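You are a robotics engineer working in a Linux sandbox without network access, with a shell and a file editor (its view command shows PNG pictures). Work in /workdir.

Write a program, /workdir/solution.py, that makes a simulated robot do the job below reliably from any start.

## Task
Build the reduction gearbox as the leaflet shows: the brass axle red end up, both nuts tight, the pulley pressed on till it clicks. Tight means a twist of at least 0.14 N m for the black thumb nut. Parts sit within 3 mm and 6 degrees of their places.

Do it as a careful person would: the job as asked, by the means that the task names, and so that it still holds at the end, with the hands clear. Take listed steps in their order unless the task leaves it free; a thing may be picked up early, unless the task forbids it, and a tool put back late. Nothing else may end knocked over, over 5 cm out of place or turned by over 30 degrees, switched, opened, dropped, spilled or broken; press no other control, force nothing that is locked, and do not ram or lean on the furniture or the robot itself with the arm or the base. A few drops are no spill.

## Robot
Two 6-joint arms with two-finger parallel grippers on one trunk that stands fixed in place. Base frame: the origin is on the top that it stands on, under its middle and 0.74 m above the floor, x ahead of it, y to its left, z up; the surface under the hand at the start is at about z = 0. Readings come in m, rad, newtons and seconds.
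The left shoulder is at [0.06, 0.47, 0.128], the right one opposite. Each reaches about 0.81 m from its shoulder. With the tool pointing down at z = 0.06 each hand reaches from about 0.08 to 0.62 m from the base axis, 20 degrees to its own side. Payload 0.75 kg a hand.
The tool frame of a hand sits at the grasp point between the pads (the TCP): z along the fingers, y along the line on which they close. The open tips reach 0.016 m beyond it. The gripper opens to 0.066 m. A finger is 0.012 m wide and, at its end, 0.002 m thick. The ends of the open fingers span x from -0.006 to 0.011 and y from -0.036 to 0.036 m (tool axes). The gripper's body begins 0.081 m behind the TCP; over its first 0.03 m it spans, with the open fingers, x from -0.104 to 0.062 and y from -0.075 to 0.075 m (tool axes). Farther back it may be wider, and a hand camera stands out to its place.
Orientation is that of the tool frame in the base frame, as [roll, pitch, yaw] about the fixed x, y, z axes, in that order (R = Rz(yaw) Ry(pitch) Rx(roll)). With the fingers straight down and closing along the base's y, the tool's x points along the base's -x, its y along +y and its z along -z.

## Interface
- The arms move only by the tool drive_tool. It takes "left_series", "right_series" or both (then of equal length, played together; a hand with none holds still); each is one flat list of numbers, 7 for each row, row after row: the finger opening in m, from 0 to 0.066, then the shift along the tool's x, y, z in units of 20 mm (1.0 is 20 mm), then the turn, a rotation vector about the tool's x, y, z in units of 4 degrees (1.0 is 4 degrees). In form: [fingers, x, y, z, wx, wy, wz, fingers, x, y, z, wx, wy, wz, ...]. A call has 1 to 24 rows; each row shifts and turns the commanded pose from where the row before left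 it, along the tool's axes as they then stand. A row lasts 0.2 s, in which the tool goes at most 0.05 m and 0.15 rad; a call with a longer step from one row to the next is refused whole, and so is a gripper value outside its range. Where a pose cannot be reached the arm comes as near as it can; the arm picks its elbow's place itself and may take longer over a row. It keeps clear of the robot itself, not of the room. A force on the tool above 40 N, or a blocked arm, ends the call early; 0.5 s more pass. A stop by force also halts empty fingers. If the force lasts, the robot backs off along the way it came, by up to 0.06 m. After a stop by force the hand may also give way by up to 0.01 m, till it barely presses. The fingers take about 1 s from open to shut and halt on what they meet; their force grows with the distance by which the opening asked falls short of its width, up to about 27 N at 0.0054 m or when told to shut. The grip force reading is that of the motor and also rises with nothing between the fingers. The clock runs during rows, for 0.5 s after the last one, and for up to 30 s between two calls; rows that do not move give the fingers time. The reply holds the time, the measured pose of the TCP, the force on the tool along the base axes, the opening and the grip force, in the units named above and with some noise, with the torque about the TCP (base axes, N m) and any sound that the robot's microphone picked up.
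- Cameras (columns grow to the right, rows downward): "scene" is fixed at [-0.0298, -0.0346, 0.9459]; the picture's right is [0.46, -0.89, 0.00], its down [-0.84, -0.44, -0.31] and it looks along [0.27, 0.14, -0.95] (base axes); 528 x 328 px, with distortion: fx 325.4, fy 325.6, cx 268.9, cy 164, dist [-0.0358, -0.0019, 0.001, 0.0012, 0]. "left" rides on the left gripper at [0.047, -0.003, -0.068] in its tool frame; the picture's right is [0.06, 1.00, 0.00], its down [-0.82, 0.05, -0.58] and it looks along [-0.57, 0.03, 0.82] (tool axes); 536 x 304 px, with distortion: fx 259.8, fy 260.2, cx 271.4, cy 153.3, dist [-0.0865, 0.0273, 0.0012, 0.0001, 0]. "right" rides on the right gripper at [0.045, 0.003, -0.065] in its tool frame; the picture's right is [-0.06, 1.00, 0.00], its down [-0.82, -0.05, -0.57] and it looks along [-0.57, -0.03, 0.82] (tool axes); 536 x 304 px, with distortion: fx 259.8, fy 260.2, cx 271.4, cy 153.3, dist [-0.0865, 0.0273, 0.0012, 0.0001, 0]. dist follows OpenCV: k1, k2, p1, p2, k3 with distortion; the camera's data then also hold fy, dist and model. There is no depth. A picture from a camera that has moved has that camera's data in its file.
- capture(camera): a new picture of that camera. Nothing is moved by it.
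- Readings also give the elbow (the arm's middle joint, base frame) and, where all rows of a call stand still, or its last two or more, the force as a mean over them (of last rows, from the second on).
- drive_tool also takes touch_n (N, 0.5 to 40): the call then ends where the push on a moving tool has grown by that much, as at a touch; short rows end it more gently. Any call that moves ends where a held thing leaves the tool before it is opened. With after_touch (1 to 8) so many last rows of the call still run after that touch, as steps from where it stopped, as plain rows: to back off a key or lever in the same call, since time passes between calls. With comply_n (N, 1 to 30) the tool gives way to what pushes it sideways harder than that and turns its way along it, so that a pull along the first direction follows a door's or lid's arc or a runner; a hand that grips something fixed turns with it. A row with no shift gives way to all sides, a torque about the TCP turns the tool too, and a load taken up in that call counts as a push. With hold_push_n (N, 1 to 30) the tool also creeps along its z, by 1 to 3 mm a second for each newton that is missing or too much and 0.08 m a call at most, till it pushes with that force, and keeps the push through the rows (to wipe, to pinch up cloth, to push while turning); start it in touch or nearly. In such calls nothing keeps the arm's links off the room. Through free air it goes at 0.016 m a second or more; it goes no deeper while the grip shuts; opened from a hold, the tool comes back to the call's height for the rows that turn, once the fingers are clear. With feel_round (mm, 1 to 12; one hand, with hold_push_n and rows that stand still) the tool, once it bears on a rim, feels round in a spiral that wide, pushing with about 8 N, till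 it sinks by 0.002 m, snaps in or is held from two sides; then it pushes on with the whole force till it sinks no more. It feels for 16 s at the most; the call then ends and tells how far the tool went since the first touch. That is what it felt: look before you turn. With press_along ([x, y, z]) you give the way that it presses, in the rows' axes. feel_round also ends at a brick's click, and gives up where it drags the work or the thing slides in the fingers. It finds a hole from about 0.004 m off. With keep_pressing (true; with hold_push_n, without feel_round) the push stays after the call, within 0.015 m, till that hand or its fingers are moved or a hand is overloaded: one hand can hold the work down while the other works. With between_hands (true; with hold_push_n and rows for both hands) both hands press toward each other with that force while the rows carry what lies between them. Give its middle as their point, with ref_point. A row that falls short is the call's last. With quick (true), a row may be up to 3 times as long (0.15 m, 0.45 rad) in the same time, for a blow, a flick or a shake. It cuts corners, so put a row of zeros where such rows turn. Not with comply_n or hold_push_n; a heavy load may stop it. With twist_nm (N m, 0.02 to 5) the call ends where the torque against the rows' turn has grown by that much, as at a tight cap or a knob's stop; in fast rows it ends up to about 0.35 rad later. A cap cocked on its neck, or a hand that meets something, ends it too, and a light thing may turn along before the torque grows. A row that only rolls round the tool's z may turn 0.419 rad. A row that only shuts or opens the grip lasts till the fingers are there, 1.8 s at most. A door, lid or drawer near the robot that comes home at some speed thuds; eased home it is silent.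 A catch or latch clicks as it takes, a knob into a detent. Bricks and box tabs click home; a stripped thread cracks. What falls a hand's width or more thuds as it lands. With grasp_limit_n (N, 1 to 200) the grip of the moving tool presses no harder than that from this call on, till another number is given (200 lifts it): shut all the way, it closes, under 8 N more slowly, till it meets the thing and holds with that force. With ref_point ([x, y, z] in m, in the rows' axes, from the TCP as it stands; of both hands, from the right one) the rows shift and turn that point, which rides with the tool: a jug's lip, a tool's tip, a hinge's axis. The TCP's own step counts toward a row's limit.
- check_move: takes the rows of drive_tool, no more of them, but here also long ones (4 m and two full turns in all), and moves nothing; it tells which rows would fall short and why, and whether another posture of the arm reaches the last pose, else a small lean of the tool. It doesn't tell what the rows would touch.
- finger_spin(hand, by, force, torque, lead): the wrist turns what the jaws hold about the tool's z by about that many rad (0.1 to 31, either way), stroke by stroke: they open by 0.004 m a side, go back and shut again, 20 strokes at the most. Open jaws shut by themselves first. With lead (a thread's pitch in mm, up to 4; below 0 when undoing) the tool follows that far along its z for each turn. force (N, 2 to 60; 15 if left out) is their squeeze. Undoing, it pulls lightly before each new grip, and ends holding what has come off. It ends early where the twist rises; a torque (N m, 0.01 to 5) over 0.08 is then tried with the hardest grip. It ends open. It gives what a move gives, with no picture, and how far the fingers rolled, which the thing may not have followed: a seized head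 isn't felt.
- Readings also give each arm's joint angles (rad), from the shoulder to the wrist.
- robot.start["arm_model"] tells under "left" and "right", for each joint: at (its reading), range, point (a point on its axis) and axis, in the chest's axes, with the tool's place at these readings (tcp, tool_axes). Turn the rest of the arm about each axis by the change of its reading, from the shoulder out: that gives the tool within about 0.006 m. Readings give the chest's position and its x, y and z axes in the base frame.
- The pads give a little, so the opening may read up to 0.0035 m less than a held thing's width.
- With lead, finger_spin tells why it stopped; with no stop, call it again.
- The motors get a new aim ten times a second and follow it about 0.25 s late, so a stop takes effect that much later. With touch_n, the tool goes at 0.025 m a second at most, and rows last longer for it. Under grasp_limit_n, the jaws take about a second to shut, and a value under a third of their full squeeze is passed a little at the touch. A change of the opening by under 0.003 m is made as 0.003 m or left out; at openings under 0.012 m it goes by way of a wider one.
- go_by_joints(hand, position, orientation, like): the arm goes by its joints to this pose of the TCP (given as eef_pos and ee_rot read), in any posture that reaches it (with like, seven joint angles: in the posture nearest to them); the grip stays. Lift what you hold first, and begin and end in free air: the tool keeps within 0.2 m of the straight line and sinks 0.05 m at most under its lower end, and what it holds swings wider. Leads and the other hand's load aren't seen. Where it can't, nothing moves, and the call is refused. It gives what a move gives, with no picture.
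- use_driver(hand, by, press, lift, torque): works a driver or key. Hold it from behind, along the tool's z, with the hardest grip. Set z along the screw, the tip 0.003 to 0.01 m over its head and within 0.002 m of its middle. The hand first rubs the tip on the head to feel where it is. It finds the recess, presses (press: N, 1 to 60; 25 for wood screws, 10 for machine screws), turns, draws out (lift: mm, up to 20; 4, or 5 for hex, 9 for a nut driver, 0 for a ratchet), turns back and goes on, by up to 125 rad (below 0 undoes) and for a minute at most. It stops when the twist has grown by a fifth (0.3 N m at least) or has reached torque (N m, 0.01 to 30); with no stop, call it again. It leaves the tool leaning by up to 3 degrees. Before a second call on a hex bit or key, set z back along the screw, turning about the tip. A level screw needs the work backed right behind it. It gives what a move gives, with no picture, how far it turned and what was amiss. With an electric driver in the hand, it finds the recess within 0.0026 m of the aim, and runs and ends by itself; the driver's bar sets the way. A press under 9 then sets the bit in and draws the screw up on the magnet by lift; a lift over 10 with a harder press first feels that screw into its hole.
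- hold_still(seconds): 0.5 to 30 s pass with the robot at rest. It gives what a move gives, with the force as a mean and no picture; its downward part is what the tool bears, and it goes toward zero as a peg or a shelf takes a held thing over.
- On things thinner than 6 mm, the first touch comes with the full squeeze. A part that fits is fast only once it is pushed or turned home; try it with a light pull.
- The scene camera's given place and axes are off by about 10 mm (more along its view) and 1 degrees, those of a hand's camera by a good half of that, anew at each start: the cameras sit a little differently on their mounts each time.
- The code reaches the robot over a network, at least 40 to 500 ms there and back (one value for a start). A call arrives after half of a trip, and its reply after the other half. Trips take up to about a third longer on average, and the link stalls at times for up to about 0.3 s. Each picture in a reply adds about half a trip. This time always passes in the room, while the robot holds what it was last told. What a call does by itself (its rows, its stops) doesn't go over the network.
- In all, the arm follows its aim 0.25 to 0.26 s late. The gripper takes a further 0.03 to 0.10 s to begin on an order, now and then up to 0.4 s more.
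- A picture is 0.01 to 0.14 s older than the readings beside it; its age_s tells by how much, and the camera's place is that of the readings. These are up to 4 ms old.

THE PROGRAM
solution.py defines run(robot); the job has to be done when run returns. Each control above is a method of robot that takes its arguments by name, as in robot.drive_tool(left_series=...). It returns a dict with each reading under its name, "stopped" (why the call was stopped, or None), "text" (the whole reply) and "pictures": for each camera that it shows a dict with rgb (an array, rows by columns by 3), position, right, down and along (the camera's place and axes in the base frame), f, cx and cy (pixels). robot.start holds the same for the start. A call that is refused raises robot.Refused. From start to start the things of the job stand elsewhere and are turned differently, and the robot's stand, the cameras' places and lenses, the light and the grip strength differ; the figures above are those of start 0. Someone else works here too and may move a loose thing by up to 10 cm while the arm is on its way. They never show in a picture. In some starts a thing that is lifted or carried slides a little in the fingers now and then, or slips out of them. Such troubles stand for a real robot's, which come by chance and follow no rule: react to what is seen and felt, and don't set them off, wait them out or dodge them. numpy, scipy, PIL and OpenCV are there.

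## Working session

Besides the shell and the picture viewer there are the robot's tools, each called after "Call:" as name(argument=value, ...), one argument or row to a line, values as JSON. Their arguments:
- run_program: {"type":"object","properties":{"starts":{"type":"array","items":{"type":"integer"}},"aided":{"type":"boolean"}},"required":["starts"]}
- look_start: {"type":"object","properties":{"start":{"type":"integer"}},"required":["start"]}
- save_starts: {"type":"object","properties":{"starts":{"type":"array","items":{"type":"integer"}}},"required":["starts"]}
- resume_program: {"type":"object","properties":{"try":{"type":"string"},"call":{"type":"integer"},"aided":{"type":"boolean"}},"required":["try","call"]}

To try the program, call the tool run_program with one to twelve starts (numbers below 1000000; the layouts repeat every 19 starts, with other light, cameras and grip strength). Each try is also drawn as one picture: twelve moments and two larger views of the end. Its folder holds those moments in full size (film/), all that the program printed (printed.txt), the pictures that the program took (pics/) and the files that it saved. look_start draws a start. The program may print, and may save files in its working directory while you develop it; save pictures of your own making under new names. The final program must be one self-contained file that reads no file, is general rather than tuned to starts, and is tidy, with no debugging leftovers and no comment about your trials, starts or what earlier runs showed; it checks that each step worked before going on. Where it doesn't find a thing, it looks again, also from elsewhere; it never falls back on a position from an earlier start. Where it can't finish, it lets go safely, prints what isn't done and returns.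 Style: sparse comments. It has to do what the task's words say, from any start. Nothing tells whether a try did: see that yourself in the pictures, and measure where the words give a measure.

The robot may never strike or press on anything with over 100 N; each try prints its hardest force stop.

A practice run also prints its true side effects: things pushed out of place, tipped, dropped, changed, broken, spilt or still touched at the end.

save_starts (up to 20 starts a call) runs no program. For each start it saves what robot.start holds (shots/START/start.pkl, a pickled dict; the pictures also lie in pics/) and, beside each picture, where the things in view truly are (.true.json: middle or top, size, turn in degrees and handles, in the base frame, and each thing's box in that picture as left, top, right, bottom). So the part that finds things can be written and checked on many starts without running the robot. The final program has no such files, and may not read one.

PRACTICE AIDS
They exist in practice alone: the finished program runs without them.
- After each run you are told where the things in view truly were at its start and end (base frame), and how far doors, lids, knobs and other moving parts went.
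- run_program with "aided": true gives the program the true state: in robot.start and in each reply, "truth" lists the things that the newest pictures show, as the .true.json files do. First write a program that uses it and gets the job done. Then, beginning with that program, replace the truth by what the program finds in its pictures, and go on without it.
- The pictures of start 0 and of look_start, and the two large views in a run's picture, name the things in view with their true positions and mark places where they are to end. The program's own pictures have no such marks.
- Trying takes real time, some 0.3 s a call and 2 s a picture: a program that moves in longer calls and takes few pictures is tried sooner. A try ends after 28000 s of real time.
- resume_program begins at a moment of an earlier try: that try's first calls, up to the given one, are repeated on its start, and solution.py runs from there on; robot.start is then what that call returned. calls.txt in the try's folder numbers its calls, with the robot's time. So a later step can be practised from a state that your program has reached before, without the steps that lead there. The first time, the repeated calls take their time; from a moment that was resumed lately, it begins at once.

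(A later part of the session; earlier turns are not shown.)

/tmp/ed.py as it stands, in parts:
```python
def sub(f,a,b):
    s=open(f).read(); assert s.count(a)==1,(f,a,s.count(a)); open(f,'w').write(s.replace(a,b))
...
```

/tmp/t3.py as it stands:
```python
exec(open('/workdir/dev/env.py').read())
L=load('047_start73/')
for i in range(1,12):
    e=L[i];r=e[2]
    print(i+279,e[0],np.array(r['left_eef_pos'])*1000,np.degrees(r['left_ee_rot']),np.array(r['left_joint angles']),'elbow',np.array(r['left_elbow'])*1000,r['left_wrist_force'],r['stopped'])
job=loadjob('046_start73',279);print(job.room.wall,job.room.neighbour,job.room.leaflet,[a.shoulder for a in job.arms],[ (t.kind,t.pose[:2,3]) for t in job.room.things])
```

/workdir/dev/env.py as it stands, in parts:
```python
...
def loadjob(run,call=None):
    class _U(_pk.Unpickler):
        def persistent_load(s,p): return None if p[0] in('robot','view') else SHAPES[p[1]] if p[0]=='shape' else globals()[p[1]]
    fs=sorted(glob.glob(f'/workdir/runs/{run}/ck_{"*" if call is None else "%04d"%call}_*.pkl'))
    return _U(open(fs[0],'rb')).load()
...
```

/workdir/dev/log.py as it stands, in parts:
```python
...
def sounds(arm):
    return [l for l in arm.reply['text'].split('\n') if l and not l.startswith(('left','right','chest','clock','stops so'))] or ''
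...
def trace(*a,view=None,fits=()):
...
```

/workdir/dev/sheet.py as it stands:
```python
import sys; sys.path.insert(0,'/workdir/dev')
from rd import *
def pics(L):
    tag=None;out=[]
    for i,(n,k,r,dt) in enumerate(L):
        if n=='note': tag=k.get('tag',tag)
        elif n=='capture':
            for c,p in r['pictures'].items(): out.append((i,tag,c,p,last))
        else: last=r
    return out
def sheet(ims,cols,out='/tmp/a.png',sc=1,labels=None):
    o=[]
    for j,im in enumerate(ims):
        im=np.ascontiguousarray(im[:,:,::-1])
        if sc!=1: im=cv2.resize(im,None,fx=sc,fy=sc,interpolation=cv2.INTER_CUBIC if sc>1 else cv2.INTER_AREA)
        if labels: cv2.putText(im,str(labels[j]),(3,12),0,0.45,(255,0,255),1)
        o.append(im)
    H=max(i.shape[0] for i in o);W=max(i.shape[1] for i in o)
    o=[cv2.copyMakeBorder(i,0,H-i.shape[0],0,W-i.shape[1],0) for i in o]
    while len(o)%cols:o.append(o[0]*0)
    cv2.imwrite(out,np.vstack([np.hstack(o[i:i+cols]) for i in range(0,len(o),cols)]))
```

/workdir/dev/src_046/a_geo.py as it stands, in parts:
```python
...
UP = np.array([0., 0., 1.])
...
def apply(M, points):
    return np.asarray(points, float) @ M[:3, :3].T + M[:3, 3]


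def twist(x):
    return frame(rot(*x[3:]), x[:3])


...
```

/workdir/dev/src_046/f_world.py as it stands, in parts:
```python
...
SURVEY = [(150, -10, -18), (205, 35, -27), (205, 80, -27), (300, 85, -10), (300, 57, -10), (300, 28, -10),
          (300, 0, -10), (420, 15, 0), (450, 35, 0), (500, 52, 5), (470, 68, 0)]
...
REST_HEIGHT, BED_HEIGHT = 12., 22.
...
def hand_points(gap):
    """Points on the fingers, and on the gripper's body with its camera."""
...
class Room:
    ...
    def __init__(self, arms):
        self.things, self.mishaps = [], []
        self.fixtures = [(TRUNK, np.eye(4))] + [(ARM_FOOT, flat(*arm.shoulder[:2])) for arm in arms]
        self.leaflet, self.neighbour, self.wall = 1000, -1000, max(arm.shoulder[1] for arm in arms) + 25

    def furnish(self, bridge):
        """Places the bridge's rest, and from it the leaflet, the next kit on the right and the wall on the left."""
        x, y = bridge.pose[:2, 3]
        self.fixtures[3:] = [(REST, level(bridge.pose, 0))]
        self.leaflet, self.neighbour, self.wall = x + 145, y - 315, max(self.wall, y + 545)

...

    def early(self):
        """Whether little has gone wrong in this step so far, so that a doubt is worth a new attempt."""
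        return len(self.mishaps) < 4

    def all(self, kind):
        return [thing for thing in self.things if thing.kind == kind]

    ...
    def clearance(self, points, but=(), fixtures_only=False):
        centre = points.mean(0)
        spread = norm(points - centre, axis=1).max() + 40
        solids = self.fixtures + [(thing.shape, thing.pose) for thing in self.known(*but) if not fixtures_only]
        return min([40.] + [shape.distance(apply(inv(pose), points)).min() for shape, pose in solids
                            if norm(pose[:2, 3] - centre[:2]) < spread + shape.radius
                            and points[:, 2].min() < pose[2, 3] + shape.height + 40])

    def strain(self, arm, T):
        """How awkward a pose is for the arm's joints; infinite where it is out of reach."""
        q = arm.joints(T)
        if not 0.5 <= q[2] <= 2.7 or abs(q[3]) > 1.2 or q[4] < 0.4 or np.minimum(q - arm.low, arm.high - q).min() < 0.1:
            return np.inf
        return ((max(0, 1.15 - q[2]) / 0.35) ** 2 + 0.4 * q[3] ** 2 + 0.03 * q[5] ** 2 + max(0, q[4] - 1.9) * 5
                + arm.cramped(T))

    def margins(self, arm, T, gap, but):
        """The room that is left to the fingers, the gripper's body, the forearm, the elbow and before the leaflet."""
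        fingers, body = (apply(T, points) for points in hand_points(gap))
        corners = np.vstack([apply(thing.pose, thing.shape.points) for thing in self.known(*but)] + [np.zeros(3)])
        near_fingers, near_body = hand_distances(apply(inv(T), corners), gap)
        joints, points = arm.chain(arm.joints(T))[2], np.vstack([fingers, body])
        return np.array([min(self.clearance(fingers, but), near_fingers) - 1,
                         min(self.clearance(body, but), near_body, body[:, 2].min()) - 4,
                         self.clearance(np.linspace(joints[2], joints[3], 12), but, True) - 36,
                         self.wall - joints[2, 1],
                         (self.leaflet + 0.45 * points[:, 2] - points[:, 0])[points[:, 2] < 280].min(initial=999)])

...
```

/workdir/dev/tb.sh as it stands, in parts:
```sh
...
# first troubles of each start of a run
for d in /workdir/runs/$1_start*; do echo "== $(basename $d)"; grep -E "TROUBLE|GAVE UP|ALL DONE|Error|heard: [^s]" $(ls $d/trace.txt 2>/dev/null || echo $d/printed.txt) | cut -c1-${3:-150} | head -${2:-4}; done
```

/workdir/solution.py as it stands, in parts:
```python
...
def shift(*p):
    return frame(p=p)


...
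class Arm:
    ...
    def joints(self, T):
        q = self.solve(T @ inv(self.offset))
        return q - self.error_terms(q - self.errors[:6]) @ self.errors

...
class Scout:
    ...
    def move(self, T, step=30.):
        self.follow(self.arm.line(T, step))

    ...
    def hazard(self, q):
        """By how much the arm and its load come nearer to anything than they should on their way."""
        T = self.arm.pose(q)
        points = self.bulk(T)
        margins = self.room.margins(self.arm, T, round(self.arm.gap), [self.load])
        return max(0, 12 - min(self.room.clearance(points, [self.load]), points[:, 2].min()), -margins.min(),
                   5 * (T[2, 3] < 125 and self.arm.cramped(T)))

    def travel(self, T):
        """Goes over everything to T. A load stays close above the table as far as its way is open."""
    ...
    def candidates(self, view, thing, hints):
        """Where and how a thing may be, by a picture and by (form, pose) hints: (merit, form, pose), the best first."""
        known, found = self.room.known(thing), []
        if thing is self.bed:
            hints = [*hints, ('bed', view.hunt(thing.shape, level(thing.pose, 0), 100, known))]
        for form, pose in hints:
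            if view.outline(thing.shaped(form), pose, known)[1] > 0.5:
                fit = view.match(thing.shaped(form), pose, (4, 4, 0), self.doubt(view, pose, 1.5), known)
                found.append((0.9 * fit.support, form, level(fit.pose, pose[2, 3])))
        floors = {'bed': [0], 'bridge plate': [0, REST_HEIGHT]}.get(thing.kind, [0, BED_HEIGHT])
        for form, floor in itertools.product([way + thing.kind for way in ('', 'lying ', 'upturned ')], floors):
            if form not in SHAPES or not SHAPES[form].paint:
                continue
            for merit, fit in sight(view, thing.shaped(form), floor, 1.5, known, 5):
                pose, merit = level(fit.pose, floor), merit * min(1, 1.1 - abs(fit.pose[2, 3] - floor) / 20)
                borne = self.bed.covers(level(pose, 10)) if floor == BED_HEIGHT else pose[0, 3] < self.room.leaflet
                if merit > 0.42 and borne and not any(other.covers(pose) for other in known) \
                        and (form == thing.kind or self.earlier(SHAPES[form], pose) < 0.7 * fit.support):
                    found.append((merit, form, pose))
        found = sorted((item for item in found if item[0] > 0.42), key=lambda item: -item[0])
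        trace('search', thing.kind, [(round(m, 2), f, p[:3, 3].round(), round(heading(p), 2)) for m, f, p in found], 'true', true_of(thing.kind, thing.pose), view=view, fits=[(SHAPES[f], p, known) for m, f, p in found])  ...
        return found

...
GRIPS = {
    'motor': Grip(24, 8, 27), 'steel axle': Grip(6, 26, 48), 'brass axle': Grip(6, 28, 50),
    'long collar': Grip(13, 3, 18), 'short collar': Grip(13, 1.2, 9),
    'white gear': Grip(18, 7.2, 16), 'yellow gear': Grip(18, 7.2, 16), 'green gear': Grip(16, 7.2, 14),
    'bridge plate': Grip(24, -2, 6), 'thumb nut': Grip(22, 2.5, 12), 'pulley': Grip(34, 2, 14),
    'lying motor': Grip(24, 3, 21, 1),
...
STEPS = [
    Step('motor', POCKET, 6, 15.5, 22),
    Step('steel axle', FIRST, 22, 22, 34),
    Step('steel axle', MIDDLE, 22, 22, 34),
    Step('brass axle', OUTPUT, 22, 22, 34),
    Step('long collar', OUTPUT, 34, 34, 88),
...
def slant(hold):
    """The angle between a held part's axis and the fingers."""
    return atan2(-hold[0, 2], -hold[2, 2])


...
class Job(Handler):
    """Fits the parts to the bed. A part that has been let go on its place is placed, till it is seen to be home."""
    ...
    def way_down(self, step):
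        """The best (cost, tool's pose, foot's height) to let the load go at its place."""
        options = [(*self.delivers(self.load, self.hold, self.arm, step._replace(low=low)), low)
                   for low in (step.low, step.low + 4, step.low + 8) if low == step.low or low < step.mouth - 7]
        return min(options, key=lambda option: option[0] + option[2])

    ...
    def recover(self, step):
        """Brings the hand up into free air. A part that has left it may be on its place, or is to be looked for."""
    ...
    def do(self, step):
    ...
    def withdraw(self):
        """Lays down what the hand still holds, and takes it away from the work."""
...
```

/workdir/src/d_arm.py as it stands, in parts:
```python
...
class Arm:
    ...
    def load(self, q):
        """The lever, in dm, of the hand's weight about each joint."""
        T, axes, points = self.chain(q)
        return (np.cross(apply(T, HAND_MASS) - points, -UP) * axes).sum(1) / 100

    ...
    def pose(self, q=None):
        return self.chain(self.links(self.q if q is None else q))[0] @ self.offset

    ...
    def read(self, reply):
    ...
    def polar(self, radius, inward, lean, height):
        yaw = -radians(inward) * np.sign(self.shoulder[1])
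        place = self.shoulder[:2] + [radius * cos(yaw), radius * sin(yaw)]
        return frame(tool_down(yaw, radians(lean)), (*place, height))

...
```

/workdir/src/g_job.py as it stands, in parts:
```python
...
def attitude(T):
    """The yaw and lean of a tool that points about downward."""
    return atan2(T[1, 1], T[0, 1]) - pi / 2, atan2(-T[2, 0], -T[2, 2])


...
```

View /tmp/m.png

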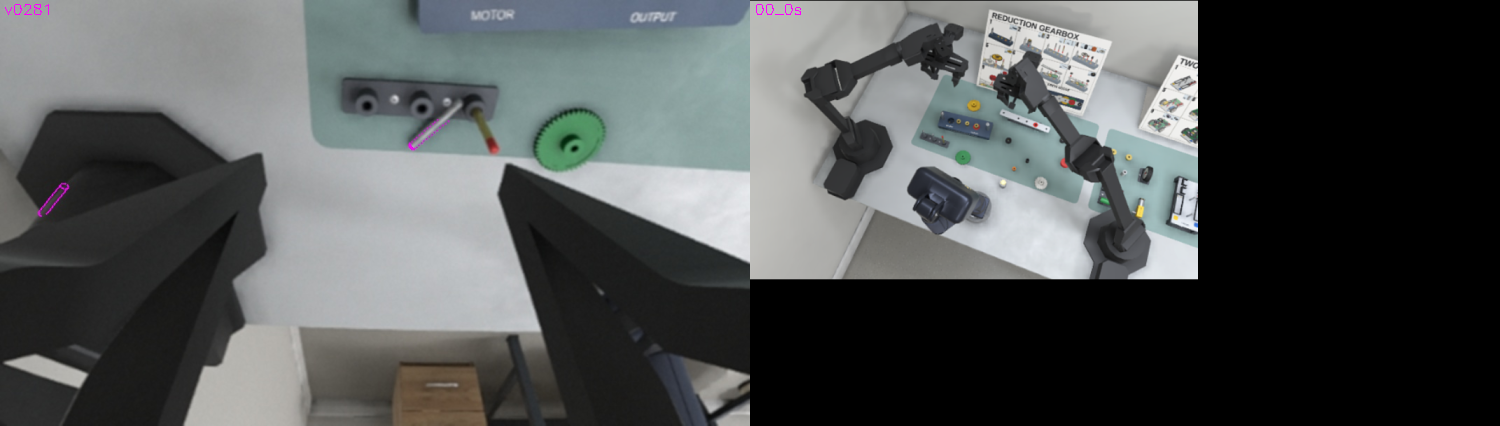

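```bash
cd /workdir && sed -i "s/    print(i+279/    if 'left_eef_pos' in r: print(i+279/" /tmp/t3.py && python3 /tmp/t3.py; sed -n 1,95p src/d_arm.py
```

```text
280 drive_tool [229.8 270.8 185.1] [-178.42    4.41    2.12] [ 0.83 -0.26  0.    2.    0.04  1.48 -2.28] elbow [ 46.1 484.9 432.9] [0.8, 1.1, 0.4] None
285 drive_tool [286.3 366.1 197.6] [-175.5    -2.01  114.42] [ 0.41 -0.3   0.    1.99  0.03  1.53 -0.74] elbow [ 30.  482.9 431.9] [1.5, -0.4, 0.6] None
286 drive_tool [259.7 458.5 184.7] [ 177.62   -4.81 -135.1 ] [ 0.03 -0.46  0.    2.16  0.03  1.53  0.81] elbow [-20.1 472.1 423.3] [0.8, -0.1, 0.3] None
287 drive_tool [225.2 478.3 172.9] [175.78  -3.61 -95.23] [-0.11 -0.58  0.    2.29  0.05  1.52  1.37] elbow [-54.9 457.9 411. ] [-1.1, 0.0, -0.4] stopped in row 12 (left hand): the force on the tool passed its limit at 40 N (the readings are from after the stop); the commanded pose is now the measured one
288 drive_tool [225.3 478.3 173. ] [175.67  -3.5  -95.28] [-0.1  -0.58  0.    2.29  0.05  1.52  1.37] elbow [-54.1 458.  411.2] [-0.4, 0.3, -0.8] None
289 drive_tool [228.9 478.2 184.9] [176.59  -3.61 -95.51] [-0.11 -0.58  0.    2.25  0.05  1.55  1.36] elbow [-55.  457.9 411. ] [0.4, 0.6, 0.1] None
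290 go_by_joints [228.9 478.3 185. ] [176.59  -3.5  -95.51] [-0.11 -0.58  0.    2.25  0.05  1.55  1.36] elbow [-55.  457.9 411. ] [-1.0, -0.3, -0.3] None
495.0 -368.5796300833897 508.8041027872169 [array([  60., -470.,  128.]), array([ 60., 470., 128.])] [('bed', array([273.65, 147.72])), ('bridge plate', array([363.8 , -53.58])), ('rack', array([182.25, 233.07])), ('green gear', array([155.09, 110.78])), ('yellow gear', array([364.54, 148.49])), ('pulley', array([ 261.73, -239.32])), ('white gear', array([ 161.53, -179.22])), ('thumb nut', array([272.28, -22.1 ])), ('thumb nut', array([ 342.4 , -205.89])), ('short collar', array([177.55, -74.92])), ('long collar', array([ 221.71, -110.07])), ('steel axle', array([193.35, 262.28])), ('brass axle', array([181.98, 195.07]))]

# ---------------------------------------------------------------- arms

JOINTS = [0, 1, 3, 4, 5, 6]
FINE = [1, 3, 4, 5]
OPEN = 66.


class Arm:
    """One arm. Joint values q are the motors' readings; pose(q) is where the tool truly is."""

    def __init__(self, robot, side):
        self.robot, self.side = robot, side
        start = robot.start
        model = start['arm_model'][side]
        points = np.array(model['point']) * 1000
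        self.shoulder = points[1] + np.array(start['chest position']) * 1000
        upper = points[3] - points[1]
        self.upper, self.fore = norm(upper), norm(points[5] - points[3])
        self.hand = norm(np.array(model['tcp']) * 1000 - points[5])
        self.bend = asin(np.cross(model['axis'][1], UP) @ upper / self.upper) - model['at'][1]
        self.mirror = np.sign(model['axis'][0][2])
        self.signs = np.array([self.mirror, 1, 1, self.mirror, 1, self.mirror])
        self.low, self.high = np.array(model['range'])[JOINTS].T
        self.errors, self.offset = np.zeros(len(ERROR_PRIOR)), np.eye(4)
        self.band, self.sag = np.ones(6), np.zeros(6)
        self.grip, self.heard = OPEN, ''
        self.read(start)
        self.aim = self.q.copy()
        self.told_mount = inv(self.chain(self.q)[0]) @ camera_pose(start['pictures'][side])
        self.mount = self.told_mount

    def chain(self, q):
        """The tool's frame, and each joint's axis and a point on it."""
        R1 = rot(0, 0, q[0])
        elbow = self.shoulder + R1 @ [sin(q[1] + self.bend), 0, cos(q[1] + self.bend)] * self.upper
        R3 = R1 @ rot(0, q[1] + q[2] - pi / 2, 0)
        wrist = elbow + R3[:, 0] * self.fore
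        R4 = R3 @ rot(q[3], 0, 0)
        R = R4 @ rot(0, q[4] + pi / 2, 0) @ rot(0, 0, q[5])
        axes = np.array([UP, R1[:, 1], R1[:, 1], R3[:, 0], R4[:, 1], R[:, 2]])
        points = np.array([self.shoulder, self.shoulder, elbow, wrist, wrist, wrist])
        return frame(R, wrist + R[:, 2] * self.hand), axes, points

    def solve(self, T):
        d = T[:3, 3] - T[:3, 2] * self.hand - self.shoulder
        span = max(abs(self.upper - self.fore) + 1, min(norm(d), self.upper + self.fore - 0.01))
        inner = acos((self.upper ** 2 + span ** 2 - self.fore ** 2) / (2 * self.upper * span))
        outer = acos((span ** 2 - self.upper ** 2 - self.fore ** 2) / (2 * self.upper * self.fore))
        q = [atan2(d[1], d[0]), atan2(hypot(d[0], d[1]), d[2]) - inner - self.bend, outer + self.bend]
        W = (rot(0, 0, q[0]) @ rot(0, q[1] + q[2] - pi / 2, 0)).T @ T[:3, :3] @ rot(0, -pi / 2, 0)
        return np.array(q + [atan2(W[1, 0], -W[2, 0]), acos(np.clip(W[0, 0], -1, 1)), atan2(W[0, 1], W[0, 2])])

    def jacobian(self, q, point=None):
        T, axes, points = self.chain(q)
        point = T[:3, 3] if point is None else point
        return np.vstack([np.cross(axes, point - points).T, axes.T])

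    def load(self, q):
        """The lever, in dm, of the hand's weight about each joint."""
        T, axes, points = self.chain(q)
        return (np.cross(apply(T, HAND_MASS) - points, -UP) * axes).sum(1) / 100

    def error_terms(self, q):
        """How zero offsets, give under the arm's weight and play turn each joint."""
        load = self.load(q)
        return np.hstack([np.eye(6), np.diag(load - [0, 4.5, 2.8, 0, 0, 0])[:, 1:5],
                          np.diag(np.tanh(load * 15))[:, 3:5]])

    def wobble(self, q):
        """Covariance of the hand's twist in the room that no calibration explains."""
        J, A = self.jacobian(q, np.zeros(3)), adjoint(self.chain(q)[0])
        return J @ np.diag(JOINT_WOBBLE ** 2) @ J.T + A @ spread_of(.25, .25, .25, .05, .05, .05) @ A.T

    def links(self, q):
        return q + self.error_terms(q) @ self.errors

    def pose(self, q=None):
        return self.chain(self.links(self.q if q is None else q))[0] @ self.offset

    def joints(self, T):
        q = self.solve(T @ inv(self.offset))
        return q - self.error_terms(q - self.errors[:6]) @ self.errors

    def read(self, reply):
        side = self.side
        self.reply = reply
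        q = np.array(reply[side + '_joint angles'])[JOINTS] * self.signs
        J, miss = self.jacobian(q)[:3], np.array(reply[side + '_eef_pos']) * 1000 - self.chain(q)[0][:3, 3]
        self.q = q + J.T @ np.linalg.solve(J @ J.T + np.eye(3) * 150 ** 2, miss)
        self.gap = reply[side + '_finger_gap'] * 1000
        self.heard += reply.get('heard', '')
        self.force = np.array(reply.get(side + '_mean force', reply[side + '_wrist_force']))

    def rows(self, aims):
```

```bash
cd /workdir && cat > /tmp/t4.py <<'EOF'
exec(open('/workdir/dev/env.py').read())
L=load('047_start73/')
job=loadjob('046_start73',279);arm=job.arms[1]
arm.read(L[7][2]);T=arm.pose()
rows=np.reshape(L[8][1]['left_series'],(-1,7))
for i,r in enumerate(rows):
    T=T@twist(np.r_[r[1:4]*20,r[4:]*radians(4)])
    P=apply(T,np.vstack(hand_points(66)))
    print(i+1,T[:3,3],np.degrees(attitude(T)),P[P[:,1].argmax()])
for spot in SURVEY[:2]:
    T=arm.polar(*spot,200);P=apply(T,np.vstack(hand_points(66)));print(spot,P[P[:,1].argmax()])
import pickle
for r in sorted(glob.glob('/workdir/runs/04[346]_start*')):
    j=loadjob(os.path.basename(r)); print(os.path.basename(r)[4:],round(j.room.neighbour+315),end='; ')
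EOF
python3 /tmp/t4.py
```

```text
1 [259.9  456.89 186.28] [47.39 -5.4 ] [322.1  559.54 326.05]
2 [256.41 460.81 184.7 ] [52.15 -5.4 ] [310.72 567.6  324.66]
3 [252.63 464.9  183.06] [57.   -5.36] [298.62 575.2  323.28]
4 [248.78 468.83 181.37] [61.84 -5.28] [286.18 581.91 321.92]
5 [244.41 472.94 179.64] [66.78 -5.18] [273.05 588.09 320.57]
6 [239.98 476.85 177.87] [71.73 -5.04] [259.72 593.3  319.26]
7 [235.54 480.98 176.03] [76.8  -4.82] [245.92 597.92 318.01]
8 [231.03 484.89 174.15] [81.87 -4.55] [232.06 601.5  316.78]
9 [226.29 489.05 172.22] [87.1  -4.24] [217.79 604.42 315.6 ]
10 [221.47 492.96 170.24] [-267.67   -3.88] [253.41 608.26 310.34]
11 [216.45 497.15 168.24] [-262.27   -3.46] [238.55 614.06 308.9 ]
12 [211.35 501.05 166.18] [-256.86   -3.01] [223.52 618.64 307.48]
13 [206.07 505.27 164.1 ] [-251.25   -2.5 ] [207.95 622.54 306.17]
14 [200.7  509.17 161.97] [-245.64   -1.96] [192.39 625.14 304.88]
15 [195.19 513.41 159.82] [-239.79   -1.36] [176.48 626.95 303.7 ]
16 [189.57 517.3  157.64] [-233.94   -0.74] [160.79 627.37 302.54]
17 [183.85 521.57 155.43] [-227.83   -0.06] [145.02 626.92 301.49]
18 [178.02 525.45 153.19] [-221.73    0.63] [129.72 625.06 300.46]
19 [172.12 529.74 150.94] [-215.36    1.36] [114.65 622.29 299.51]
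20 [166.09 533.62 148.66] [-208.99    2.08] [185.59 622.36 251.57]
21 [160.25 538.06 146.33] [-202.37    2.78] [170.48 627.51 249.96]
22 [154.23 542.09 143.99] [-195.76    3.45] [155.21 631.18 248.43]
23 [148.06 546.43 141.65] [-188.92    4.15] [139.66 634.1  246.96]
24 [141.68 550.32 139.32] [-182.09    4.81] [124.19 635.47 245.57]
(150, -10, -18) [256.58 580.82 296.3 ]
(205, 35, -27) [272.15 409.2  272.21]
start48 -46; start49 0; start50 102; start51 5; start52 -47; start53 -2; start54 -53; start55 5; start56 0; start57 0; start58 48; start59 0; start60 0; start61 -49; start62 0; start63 50; start64 -1; start65 -1; start66 51; start67 -47; start68 1; start69 102; start70 5; start71 -47; start72 -1; start73 -54; start74 5; start75 0; start76 1; start77 48; start78 0; 
```

```bash
cd /workdir && cat > /tmp/e4.py <<'EOF'
exec(open('dev/ed.py').read())
W='/workdir/src/f_world.py'
sub(W,"max(arm.shoulder[1] for arm in arms) + 25","max(arm.shoulder[1] for arm in arms) + 135")
sub(W,"max(self.wall, y + 545)","max(self.wall, y + 655)")
sub(W,"                         self.wall - joints[2, 1],","                         self.wall - max(joints[2, 1] + 110, points[:, 1].max() + 25),")
sub(W,'''"""The room that is left to the fingers, the gripper's body, the forearm, the elbow and before the leaflet."""''',
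      '''"""The room that is left to the fingers, the gripper's body and the forearm, and to the wall and the leaflet."""''')
sub(W,'''    def early(self):''','''    def open_table(self, pose):
        return pose[0, 3] < self.leaflet and self.clearance(apply(pose, [[0, 0, 3]]), fixtures_only=True) > 0

    def early(self):''')
sub(G,"if floor == BED_HEIGHT else pose[0, 3] < self.room.leaflet","if floor == BED_HEIGHT else self.room.open_table(pose)")
EOF
python3 /tmp/e4.py && awk 'length>120 && !/# dev$/' src/*.py; cat > dev/x_drop.py <<'EOF'

class Dropped(Exception): pass
_deliver=Job.deliver
_LEFT=[0]; _RNG=[None]
def _dropper(job,step,wary):
    part,arm,rng=job.load,job.arm,_RNG[0]
    if _LEFT[0] and part.form==part.kind and ('axle' in part.kind or abs(slant(job.hold))<radians(42)):
        _LEFT[0]-=1
        _,T,_=job.way_down(step)
        for _ in range(60 if T is not None else 0):
            if rng.random()<P_RACK: where='rack'; p=apply(job.room.all('rack')[0].pose,[rng.uniform(-50,50),rng.uniform(-30,30),rng.uniform(36,90)])
            else: where='bed'; p=apply(job.bed.pose,[rng.uniform(-80,80),rng.uniform(-50,50),rng.uniform(95,115)])
            A=shift(*(p-(T@job.hold)[:3,3]))@T; a=rng.uniform(0,7); B=shift(60*cos(a),60*sin(a),0)@A
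            if all(job.room.strain(arm,M)<6 and not job.hazard(arm.joints(M)) for M in (A,B)):
                job.travel(A); arm.grip=GRIPS[part.form].width+8
                job.move(B,25)
                trace('DROP',part.kind,where,p,sounds(arm))
                raise Dropped
    return _deliver(job,step,wary)
Job.deliver=_dropper
def main(job):
    _RNG[0]=np.random.default_rng(int(job.bed.pose[0,3]*1000))
    for n in DROPS:
        step=STEPS[job.done]; _LEFT[0]=n
        while True:
            try: job.do(step); break
            except Dropped: job.recover(step)
        job.done+=1; trace('STEP DONE',step.kind)
    job.withdraw(); trace('ALL DONE')
DROPS=[0,1,3,2]; P_RACK=0.5
EOF
cat src/*.py dev/log.py dev/x_drop.py > solution.py; python -m py_compile solution.py
```

```text
(no output)
```

Call:
run_program(
  starts=[0,1,3,5,6,9,10,16],
)

```text
start 0: the program ran to its end; ended at 892 s after 455 calls; force stops 0; side effects: none; picture: runs/048_start0/film.png
truly, at the start (base frame, m): gearbox bed middle [0.193, -0.076, 0.041], turned -177.0 degrees; pinion motor middle [0.263, 0.371, 0.018], turned -79.0 degrees; short collar middle [0.479, 0.175, 0.005], turned -52.0 degrees; white nylon gear middle [0.307, -0.212, 0.008], turned 140.0 degrees; yellow nylon gear middle [0.489, -0.007, 0.008], turned 86.0 degrees; green nylon gear middle [0.268, 0.138, 0.007], turned 87.0 degrees; bridge plate middle [0.415, 0.0, 0.015], turned -90.0 degrees; black thumb nut middle [0.488, -0.068, 0.006], turned 140.0 degrees; black thumb nut middle [0.263, 0.063, 0.006], turned -143.0 degrees; output pulley middle [0.235, -0.2, 0.007], turned 14.0 degrees; leaflet middle [0.634, 0.03, 0.133], turned -90.0 degrees; brass thumb nut middle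 [0.41, -0.334, 0.008], turned -90.0 degrees; long battery cell middle [0.227, -0.365, 0.012], turned -90.0 degrees; brass thumb nut middle [0.41, -0.39, 0.008], turned -90.0 degrees
truly, at the end (base frame, m): gearbox bed middle [0.193, -0.076, 0.041], turned -177.0 degrees; pinion motor middle [0.248, -0.073, 0.024], turned -59.0 degrees; short steel axle middle [0.266, -0.117, 0.027], turned -63.0 degrees; short steel axle middle [0.218, -0.074, 0.049], turned 3.0 degrees; long collar middle [0.213, 0.073, 0.009], turned -79.0 degrees; white nylon gear middle [0.307, -0.212, 0.008], turned 140.0 degrees; yellow nylon gear middle [0.489, -0.007, 0.008], turned 86.0 degrees; green nylon gear middle [0.268, 0.138, 0.007], turned 87.0 degrees; bridge plate middle [0.415, 0.0, 0.015], turned -90.0 degrees; black thumb nut middle [0.488, -0.068, 0.006], turned 140.0 degrees; black thumb nut middle [0.263, 0.063, 0.006], turned -143.0 degrees; output pulley middle [0.235, -0.2, 0.007], turned 14.0 degrees; drive wheel middle [0.365, -0.46, 0.03], turned 90.0 degrees; yellow drive motor middle [0.245, -0.465, 0.011], turned -90.0 degrees; long battery cell middle [0.273, -0.365, 0.012], turned -90.0 degrees; tall spacer middle [0.345, -0.385, 0.014], turned -90.0 degrees

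start 1: the program ran to its end; ended at 649 s after 323 calls; force stops 0; side effects: none; picture: runs/048_start1/film.png
truly, at the start (base frame, m): gearbox bed middle [0.311, -0.011, 0.041], turned -91.0 degrees; pinion motor middle [0.131, 0.037, 0.018], turned 87.0 degrees; short steel axle middle [0.23, 0.373, 0.031], turned -90.0 degrees; long output axle middle [0.23, 0.297, 0.037], turned -90.0 degrees; short collar middle [0.417, 0.178, 0.005], turned 9.0 degrees; long collar middle [0.224, 0.004, 0.009], turned 37.0 degrees; white nylon gear middle [0.189, 0.097, 0.008], turned 74.0 degrees; yellow nylon gear middle [0.389, 0.237, 0.008], turned 102.0 degrees; green nylon gear middle [0.14, 0.285, 0.007], turned 29.0 degrees; bridge plate middle [0.415, 0.05, 0.015], turned -90.0 degrees; black thumb nut middle [0.323, 0.2, 0.006], turned 33.0 degrees; black thumb nut middle [0.246, -0.047, 0.006], turned 142.0 degrees; output pulley middle [0.247, 0.21, 0.007], turned -18.0 degrees; tall spacer middle [0.345, -0.285, 0.014], turned -90.0 degrees; leaflet middle [0.61, 0.07, 0.133], turned -92.0 degrees; long battery cell middle [0.273, -0.315, 0.012], turned -90.0 degrees
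truly, at the end (base frame, m): gearbox bed middle [0.311, -0.011, 0.041], turned -91.0 degrees; pinion motor middle [0.311, 0.044, 0.024], turned -177.0 degrees; short steel axle middle [0.23, 0.373, 0.031], turned -90.0 degrees; short steel axle middle [0.366, 0.244, 0.003], turned -29.0 degrees; long output axle middle [0.23, 0.297, 0.037], turned -90.0 degrees; short collar middle [0.417, 0.178, 0.005], turned 9.0 degrees; long collar middle [0.224, 0.004, 0.009], turned 37.0 degrees; white nylon gear middle [0.189, 0.097, 0.008], turned 74.0 degrees; yellow nylon gear middle [0.392, 0.235, 0.008], turned 103.0 degrees; green nylon gear middle [0.14, 0.285, 0.007], turned 29.0 degrees; bridge plate middle [0.415, 0.05, 0.015], turned -90.0 degrees; black thumb nut middle [0.323, 0.2, 0.006], turned 33.0 degrees; black thumb nut middle [0.246, -0.047, 0.006], turned 142.0 degrees; output pulley middle [0.247, 0.21, 0.007], turned -18.0 degrees; robot chassis middle [0.31, -0.56, 0.042], turned -90.0 degrees; yellow drive motor middle [0.245, -0.415, 0.011], turned -90.0 degrees

start 3: the program ran to its end; ended at 702 s after 442 calls; force stops 0; side effects: none; picture: runs/048_start3/film.png
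truly, at the start (base frame, m): gearbox bed middle [0.175, 0.011, 0.041], turned 17.0 degrees; pinion motor middle [0.266, 0.392, 0.018], turned -151.0 degrees; short collar middle [0.473, -0.029, 0.005], turned 48.0 degrees; white nylon gear middle [0.285, -0.165, 0.008], turned -148.0 degrees; yellow nylon gear middle [0.459, 0.149, 0.008], turned 34.0 degrees; green nylon gear middle [0.318, 0.211, 0.007], turned 100.0 degrees; bridge plate middle [0.415, 0.0, 0.015], turned -90.0 degrees; black thumb nut middle [0.313, -0.034, 0.006], turned 169.0 degrees; black thumb nut middle [0.246, 0.146, 0.006], turned -97.0 degrees; output pulley middle [0.354, -0.226, 0.007], turned -134.0 degrees; drive wheel middle [0.365, -0.46, 0.03], turned 90.0 degrees; brass thumb nut middle [0.41, -0.39, 0.008], turned -90.0 degrees; tall spacer middle [0.345, -0.385, 0.014], turned -90.0 degrees; robot chassis middle [0.31, -0.61, 0.042], turned -90.0 degrees; brass thumb nut middle [0.41, -0.334, 0.008], turned -90.0 degrees; tall spacer middle [0.345, -0.335, 0.014], turned -90.0 degrees
truly, at the end (base frame, m): gearbox bed middle [0.175, 0.011, 0.041], turned 17.0 degrees; pinion motor middle [0.122, -0.006, 0.024], turned 87.0 degrees; long collar middle [0.21, -0.094, 0.009], turned -135.0 degrees; white nylon gear middle [0.285, -0.165, 0.008], turned -148.0 degrees; yellow nylon gear middle [0.459, 0.149, 0.008], turned 34.0 degrees; green nylon gear middle [0.318, 0.211, 0.007], turned 100.0 degrees; bridge plate middle [0.415, 0.0, 0.015], turned -90.0 degrees; black thumb nut middle [0.313, -0.034, 0.006], turned 169.0 degrees; black thumb nut middle [0.246, 0.146, 0.006], turned -97.0 degrees; output pulley middle [0.354, -0.226, 0.007], turned -134.0 degrees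; drive wheel middle [0.365, -0.46, 0.03], turned 90.0 degrees; yellow drive motor middle [0.245, -0.465, 0.011], turned -90.0 degrees; tall spacer middle [0.345, -0.385, 0.014], turned -90.0 degrees; long battery cell middle [0.273, -0.365, 0.012], turned -90.0 degrees; robot chassis middle [0.31, -0.61, 0.042], turned -90.0 degrees; long battery cell middle [0.227, -0.365, 0.012], turned -90.0 degrees

start 5: the program ran to its end; ended at 900 s after 429 calls; force stops 0; side effects: none; picture: runs/048_start5/film.png
truly, at the start (base frame, m): gearbox bed middle [0.2, 0.07, 0.041], turned -175.0 degrees; pinion motor middle [0.255, -0.092, 0.018], turned -25.0 degrees; short collar middle [0.464, 0.033, 0.005], turned -81.0 degrees; long collar middle [0.206, 0.007, 0.009], turned 156.0 degrees; white nylon gear middle [0.33, -0.175, 0.008], turned -179.0 degrees; yellow nylon gear middle [0.136, 0.169, 0.008], turned 30.0 degrees; green nylon gear middle [0.443, 0.345, 0.007], turned -53.0 degrees; bridge plate middle [0.415, 0.0, 0.015], turned -90.0 degrees; black thumb nut middle [0.353, -0.016, 0.006], turned 18.0 degrees; output pulley middle [0.192, -0.179, 0.007], turned 78.0 degrees; leaflet middle [0.627, 0.019, 0.133], turned -88.0 degrees; tall spacer middle [0.345, -0.335, 0.014], turned -90.0 degrees; brass thumb nut middle [0.41, -0.334, 0.008], turned -90.0 degrees; long battery cell middle [0.273, -0.365, 0.012], turned -90.0 degrees; long battery cell middle [0.227, -0.365, 0.012], turned -90.0 degrees
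truly, at the end (base frame, m): gearbox bed middle [0.2, 0.07, 0.041], turned -175.0 degrees; pinion motor middle [0.255, 0.075, 0.024], turned -35.0 degrees; short collar middle [0.464, 0.033, 0.005], turned -81.0 degrees; long collar middle [0.206, 0.007, 0.009], turned 156.0 degrees; white nylon gear middle [0.33, -0.175, 0.008], turned -179.0 degrees; yellow nylon gear middle [0.136, 0.169, 0.008], turned 30.0 degrees; green nylon gear middle [0.443, 0.345, 0.007], turned -53.0 degrees; bridge plate middle [0.415, 0.0, 0.015], turned -90.0 degrees; black thumb nut middle [0.434, -0.166, 0.006], turned 81.0 degrees; black thumb nut middle [0.353, -0.016, 0.006], turned 18.0 degrees; output pulley middle [0.192, -0.179, 0.007], turned 78.0 degrees; drive wheel middle [0.365, -0.46, 0.03], turned 90.0 degrees; yellow drive motor middle [0.245, -0.465, 0.011], turned -90.0 degrees; long battery cell middle [0.273, -0.365, 0.012], turned -90.0 degrees; tall spacer middle [0.345, -0.385, 0.014], turned -90.0 degrees; robot chassis middle [0.31, -0.61, 0.042], turned -90.0 degrees
steel axle: the left hand was stopped: stopped in row 19 (left hand): the arm was blocked (upper arm on something outside); the commanded pose is now the measured one

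start 6: the program ran to its end; ended at 1202 s after 626 calls; force stops 0; side effects: none; picture: runs/048_start6/film.png
truly, at the start (base frame, m): gearbox bed middle [0.16, 0.133, 0.041], turned 117.0 degrees; pinion motor middle [0.283, -0.013, 0.018], turned -123.0 degrees; long collar middle [0.305, 0.04, 0.009], turned -62.0 degrees; white nylon gear middle [0.331, 0.097, 0.008], turned 73.0 degrees; yellow nylon gear middle [0.401, 0.218, 0.008], turned 174.0 degrees; green nylon gear middle [0.444, 0.393, 0.007], turned -30.0 degrees; bridge plate middle [0.415, 0.05, 0.015], turned -90.0 degrees; black thumb nut middle [0.27, 0.097, 0.006], turned 92.0 degrees; black thumb nut middle [0.23, -0.023, 0.006], turned 108.0 degrees; output pulley middle [0.47, 0.101, 0.007], turned 11.0 degrees; drive wheel middle [0.365, -0.41, 0.03], turned 90.0 degrees; robot chassis middle [0.31, -0.56, 0.042], turned -90.0 degrees; brass thumb nut middle [0.41, -0.34, 0.008], turned -90.0 degrees; tall spacer middle [0.345, -0.335, 0.014], turned -90.0 degrees; yellow drive motor middle [0.245, -0.415, 0.011], turned -90.0 degrees; brass thumb nut middle [0.41, -0.284, 0.008], turned -90.0 degrees
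truly, at the end (base frame, m): gearbox bed middle [0.16, 0.133, 0.041], turned 117.0 degrees; pinion motor middle [0.185, 0.084, 0.024], turned -116.0 degrees; long collar middle [0.305, 0.04, 0.009], turned -62.0 degrees; white nylon gear middle [0.331, 0.097, 0.008], turned 73.0 degrees; yellow nylon gear middle [0.401, 0.218, 0.008], turned 174.0 degrees; green nylon gear middle [0.444, 0.393, 0.007], turned -30.0 degrees; bridge plate middle [0.415, 0.05, 0.015], turned -90.0 degrees; black thumb nut middle [0.27, 0.097, 0.006], turned 92.0 degrees; black thumb nut middle [0.23, -0.023, 0.006], turned 108.0 degrees; output pulley middle [0.47, 0.101, 0.007], turned 11.0 degrees; robot chassis middle [0.31, -0.56, 0.042], turned -90.0 degrees; yellow drive motor middle [0.245, -0.415, 0.011], turned -90.0 degrees; drive wheel middle [0.365, -0.41, 0.03], turned 90.0 degrees; tall spacer middle [0.345, -0.335, 0.014], turned -90.0 degrees; long battery cell middle [0.273, -0.315, 0.012], turned -90.0 degrees; long battery cell middle [0.227, -0.315, 0.012], turned -90.0 degrees

start 9: the program ran to its end; ended at 1707 s after 1004 calls; force stops 0; side effects: none; picture: runs/048_start9/film.png
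truly, at the start (base frame, m): gearbox bed middle [0.199, 0.077, 0.041], turned -69.0 degrees; pinion motor middle [0.491, 0.154, 0.018], turned 142.0 degrees; short collar middle [0.405, 0.202, 0.005], turned 6.0 degrees; white nylon gear middle [0.281, -0.212, 0.008], turned 17.0 degrees; yellow nylon gear middle [0.051, 0.131, 0.008], turned 26.0 degrees; green nylon gear middle [0.401, 0.27, 0.007], turned 61.0 degrees; bridge plate middle [0.415, 0.05, 0.015], turned -90.0 degrees; black thumb nut middle [0.366, 0.142, 0.006], turned 106.0 degrees; black thumb nut middle [0.349, -0.067, 0.006], turned -59.0 degrees; output pulley middle [0.342, 0.087, 0.007], turned -123.0 degrees; drive wheel middle [0.365, -0.41, 0.03], turned 90.0 degrees; robot chassis middle [0.31, -0.56, 0.042], turned -90.0 degrees; brass thumb nut middle [0.41, -0.34, 0.008], turned -90.0 degrees; tall spacer middle [0.345, -0.335, 0.014], turned -90.0 degrees; yellow drive motor middle [0.245, -0.415, 0.011], turned -90.0 degrees; brass thumb nut middle [0.41, -0.284, 0.008], turned -90.0 degrees
truly, at the end (base frame, m): gearbox bed middle [0.199, 0.077, 0.041], turned -69.0 degrees; pinion motor middle [0.179, 0.129, 0.024], turned -135.0 degrees; short steel axle middle [0.202, 0.07, 0.049], turned -69.0 degrees; short steel axle middle [0.19, 0.1, 0.049], turned -122.0 degrees; long output axle middle [0.214, 0.038, 0.055], turned -7.0 degrees; white nylon gear middle [0.281, -0.212, 0.008], turned 17.0 degrees; yellow nylon gear middle [0.051, 0.131, 0.008], turned 26.0 degrees; green nylon gear middle [0.401, 0.27, 0.007], turned 61.0 degrees; bridge plate middle [0.415, 0.05, 0.015], turned -90.0 degrees; black thumb nut middle [0.366, 0.142, 0.006], turned 106.0 degrees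; black thumb nut middle [0.349, -0.067, 0.006], turned -59.0 degrees; output pulley middle [0.342, 0.087, 0.007], turned -123.0 degrees; robot chassis middle [0.31, -0.56, 0.042], turned -90.0 degrees; yellow drive motor middle [0.245, -0.415, 0.011], turned -90.0 degrees; drive wheel middle [0.365, -0.41, 0.03], turned 90.0 degrees; tall spacer middle [0.345, -0.335, 0.014], turned -90.0 degrees
steel axle: the steel axle is not on its place
steel axle: the steel axle is not on its place
steel axle: the part slipped out of the fingers
brass axle: the brass axle is not on its place

start 10: the program ran to its end; ended at 795 s after 436 calls; force stops 0; side effects: none; picture: runs/048_start10/film.png
truly, at the start (base frame, m): gearbox bed middle [0.256, -0.061, 0.041], turned 82.0 degrees; pinion motor middle [0.107, 0.164, 0.018], turned 169.0 degrees; short collar middle [0.256, 0.138, 0.005], turned -122.0 degrees; white nylon gear middle [0.155, -0.149, 0.008], turned -119.0 degrees; yellow nylon gear middle [0.426, -0.035, 0.008], turned 61.0 degrees; green nylon gear middle [0.365, 0.113, 0.007], turned 79.0 degrees; bridge plate middle [0.365, -0.05, 0.015], turned -90.0 degrees; black thumb nut middle [0.137, -0.022, 0.006], turned 74.0 degrees; black thumb nut middle [0.19, 0.136, 0.006], turned -64.0 degrees; output pulley middle [0.25, -0.279, 0.007], turned -150.0 degrees; leaflet middle [0.573, -0.004, 0.133], turned -89.0 degrees; tall spacer middle [0.295, -0.385, 0.014], turned -90.0 degrees; brass thumb nut middle [0.36, -0.384, 0.008], turned -90.0 degrees
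truly, at the end (base frame, m): gearbox bed middle [0.256, -0.061, 0.041], turned 82.0 degrees; pinion motor middle [0.248, -0.116, 0.024], turned 161.0 degrees; short steel axle middle [0.253, -0.086, 0.049], turned -173.0 degrees; white nylon gear middle [0.155, -0.149, 0.008], turned -119.0 degrees; yellow nylon gear middle [0.426, -0.035, 0.008], turned 61.0 degrees; green nylon gear middle [0.365, 0.113, 0.007], turned 79.0 degrees; bridge plate middle [0.365, -0.05, 0.015], turned -90.0 degrees; black thumb nut middle [0.137, -0.022, 0.006], turned 74.0 degrees; black thumb nut middle [0.19, 0.136, 0.006], turned -64.0 degrees; output pulley middle [0.25, -0.279, 0.007], turned -150.0 degrees; drive wheel middle [0.315, -0.51, 0.03], turned 90.0 degrees; tall spacer middle [0.295, -0.435, 0.014], turned -90.0 degrees; long battery cell middle [0.223, -0.415, 0.012], turned -90.0 degrees; yellow drive motor middle [0.195, -0.515, 0.011], turned -90.0 degrees; tall spacer middle [0.295, -0.385, 0.014], turned -90.0 degrees; long battery cell middle [0.177, -0.415, 0.012], turned -90.0 degrees
steel axle: the steel axle is not where it was

start 16: the program ran to its end; ended at 1056 s after 588 calls; force stops 0; side effects: none; picture: runs/048_start16/film.png
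truly, at the start (base frame, m): gearbox bed middle [0.271, 0.149, 0.041], turned -84.0 degrees; pinion motor middle [0.11, -0.055, 0.018], turned 171.0 degrees; short steel axle middle [0.18, 0.273, 0.031], turned -90.0 degrees; short steel axle middle [0.18, 0.235, 0.031], turned -90.0 degrees; long output axle middle [0.18, 0.197, 0.037], turned -90.0 degrees; short collar middle [0.178, -0.072, 0.005], turned -58.0 degrees; long collar middle [0.222, -0.107, 0.009], turned 164.0 degrees; white nylon gear middle [0.162, -0.177, 0.008], turned 55.0 degrees; yellow nylon gear middle [0.363, 0.152, 0.008], turned 1.0 degrees; green nylon gear middle [0.154, 0.113, 0.007], turned -148.0 degrees; bridge plate middle [0.363, -0.05, 0.015], turned -92.0 degrees; black thumb nut middle [0.272, -0.019, 0.006], turned 76.0 degrees; black thumb nut middle [0.343, -0.202, 0.006], turned -26.0 degrees; output pulley middle [0.263, -0.236, 0.007], turned 115.0 degrees; leaflet middle [0.551, -0.032, 0.133], turned -88.0 degrees; brass thumb nut middle [0.36, -0.384, 0.008], turned -90.0 degrees
truly, at the end (base frame, m): gearbox bed middle [0.271, 0.149, 0.041], turned -84.0 degrees; pinion motor middle [0.266, 0.204, 0.024], turned -137.0 degrees; short steel axle middle [0.247, 0.185, 0.025], turned -161.0 degrees; short steel axle middle [0.269, 0.174, 0.049], turned -147.0 degrees; long output axle middle [0.18, 0.197, 0.037], turned -90.0 degrees; short collar middle [0.178, -0.072, 0.005], turned -58.0 degrees; long collar middle [0.222, -0.107, 0.009], turned 164.0 degrees; white nylon gear middle [0.162, -0.177, 0.008], turned 55.0 degrees; yellow nylon gear middle [0.363, 0.152, 0.008], turned 1.0 degrees; green nylon gear middle [0.154, 0.113, 0.007], turned -148.0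 degrees; bridge plate middle [0.363, -0.05, 0.015], turned -92.0 degrees; black thumb nut middle [0.272, -0.019, 0.006], turned 76.0 degrees; black thumb nut middle [0.343, -0.202, 0.006], turned -26.0 degrees; output pulley middle [0.263, -0.236, 0.007], turned 115.0 degrees; drive wheel middle [0.315, -0.51, 0.03], turned 90.0 degrees; tall spacer middle [0.295, -0.435, 0.014], turned -90.0 degrees
steel axle: the left hand fell short of its aim
steel axle: the left hand fell short of its aim
steel axle: the left hand fell short of its aim
steel axle: the left hand fell short of its aim
steel axle: the left hand fell short of its aim
steel axle: the left hand fell short of its aim
steel axle: the left hand fell short of its aim
steel axle: the left hand fell short of its aim
steel axle: the left hand fell short of its aim
steel axle: the steel axle is out of reach
steel axle: the steel axle is out of reach
steel axle: the steel axle is out of reach
steel axle: the steel axle is out of reach
steel axle: the steel axle is out of reach
steel axle: the steel axle is out of reach
steel axle: the steel axle is out of reach
steel axle: the steel axle is out of reach
steel axle: the steel axle is out of reach
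steel axle: the steel axle is out of reach
steel axle: the steel axle is out of reach
steel axle: the steel axle is out of reach
steel axle: the steel axle is out of reach
steel axle: the steel axle is out of reach
```

```bash
cd /workdir && cat > dev/dg.sh <<'EOF'
#!/bin/bash
# digest: dg.sh RUN [width]
for d in /workdir/runs/$1*; do echo "== $(basename $d)"; grep -E "DROP|TROUBLE|GAVE UP|STEP DONE|ALL DONE|=== plan|=== nudge" $d/trace.txt | sed -E 's/Step\([^)]*\) //; s/ \[[^]]*\] (True|False)$/ \1/; s/\[.(stopped|heard).*//' | cut -c1-${2:-110} | awk '{k=$0; sub(/^\[[0-9]+\] /,"",k); if(k==p){n++} else {if(n)print "   x"n+1; n=0; print}; p=k} END{if(n)print "   x"n+1}' | grep -vE "=== plan (motor|steel axle|brass axle) "; done
EOF
chmod +x dev/dg.sh; dev/dg.sh 048
```

```text
== 048_start0
[130] STEP DONE motor
[149] DROP steel axle bed [247.5 -42.8 100.7] 
[170] === plan lying steel axle 5.66 left lean 0.00 False
[194] === plan lying steel axle 1.92 left lean 35.00 True
[233] STEP DONE steel axle
[250] DROP steel axle rack [234.4 317.9  63. ] 
[264] === plan lying steel axle 5.00 left lean 0.00 False
[286] === plan lying steel axle 3.37 right lean 40.00 True
[310] DROP steel axle bed [ 267.3 -115.4  111.8] 
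[450] GAVE UP the steel axle was not found
== 048_start1
[137] STEP DONE motor
[156] DROP steel axle rack [213.2 350.4  47.5] 
[318] GAVE UP the steel axle was not found
== 048_start10
[140] STEP DONE motor
[158] DROP steel axle bed [220.3 -33.4 109.6] 
[173] === plan lying steel axle 5.69 left lean 0.00 False
[197] === plan lying steel axle 1.98 left lean 35.00 True
[204] TROUBLE the steel axle is not where it was 
[218] === plan lying steel axle 5.12 left lean 0.00 False
[240] === plan lying steel axle 2.50 left lean -35.00 True
[279] STEP DONE steel axle
[296] DROP steel axle rack [204.4 222.1  56. ] 
[431] GAVE UP the steel axle was not found
== 048_start16
[179] STEP DONE motor
[197] DROP steel axle bed [249.7 118.  100.3] 
[207] === plan lying steel axle 9.66 left lean 15.00 False
[231] === plan lying steel axle 1.58 left lean 35.00 True
[233] TROUBLE the left hand fell short of its aim 
   x9
[253] === plan lying steel axle 1.58 left lean 35.00 True
[293] STEP DONE steel axle
[313] DROP steel axle bed [310.2  94.5 100.9] 
[326] === plan lying steel axle 4.43 left lean 35.00 True
[347] DROP steel axle bed [260.7 158.8 106.1] 
[362] TROUBLE the steel axle is out of reach 
   x14
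[583] GAVE UP the steel axle could not be fitted
== 048_start3
[272] STEP DONE motor
[290] DROP steel axle rack [198.8 318.7  46.7] 
[437] GAVE UP the steel axle was not found
== 048_start5
[131] STEP DONE motor
[150] DROP steel axle rack [212.  324.5  63.2] 
[253] TROUBLE the left hand was stopped: stopped in row 19 (left hand): the arm was blocked (upper arm on some
[424] GAVE UP the steel axle was not found
== 048_start6
[130] STEP DONE motor
[149] DROP steel axle bed [167.1 198.3 110.9] 
[162] === plan lying steel axle 6.73 left lean -15.00 False
[187] === plan lying steel axle 0.80 left lean 35.00 True
[230] STEP DONE steel axle
[249] DROP steel axle bed [130.8 145.8 110.6] 
[261] === plan lying steel axle 8.78 left lean -15.00 False
[285] === plan lying steel axle 2.40 left lean 35.00 True
[310] DROP steel axle bed [143.5  55.2  96.3] 
[322] === plan lying steel axle 6.97 left lean 0.00 False
[349] === plan lying steel axle 1.06 left lean 35.00 True
[370] DROP steel axle rack [198.9 301.7  85.8] 
[386] === plan lying steel axle 5.84 left lean 0.00 False
[408] === plan lying steel axle 0.71 left lean 35.00 True
[447] STEP DONE steel axle
[465] DROP brass axle bed [128.6 181.8 107.3] 
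[621] GAVE UP the brass axle was not found
== 048_start9
[137] STEP DONE motor
[155] DROP steel axle bed [203.3  28.1  98.7] 
[166] === plan lying steel axle 10.37 left lean 15.00 False
[190] === plan lying steel axle 1.32 left lean 35.00 True
[238] TROUBLE the steel axle is not on its place 
[320] === plan lying steel axle 8.61 left lean 0.00 False
[343] === plan lying steel axle 1.47 left lean 35.00 True
[398] TROUBLE the steel axle is not on its place 
[442] === plan lying steel axle 9.87 left lean 15.00 False
[467] === plan lying steel axle 3.98 left lean 35.00 True
[510] STEP DONE steel axle
[525] TROUBLE the part slipped out of the fingers 
[545] === plan lying steel axle 5.01 left lean 0.00 False
[566] === plan lying steel axle 0.99 left lean 35.00 True
[588] DROP steel axle rack [217.2 378.5  73. ] 
[668] === plan lying steel axle 9.96 left lean -35.00 True
[687] DROP steel axle rack [212.1 296.5  82.6] 
[705] === plan lying steel axle 5.55 left lean 0.00 False
[729] === plan lying steel axle 0.94 left lean 35.00 True
[770] STEP DONE steel axle
[786] DROP brass axle rack [207.4 290.   64.7] 
[802] === plan lying brass axle 6.45 left lean 0.00 False
[826] === plan lying brass axle 1.29 left lean 35.00 True
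[848] DROP brass axle rack [223.3 334.9  53.3] 
[862] === plan lying brass axle 5.04 left lean 0.00 False
[886] === plan lying brass axle 1.28 left lean 35.00 True
[946] TROUBLE the brass axle is not on its place 
[959] === plan lying brass axle 1.44 left lean 35.00 True
[998] STEP DONE brass axle
[1004] ALL DONE
```

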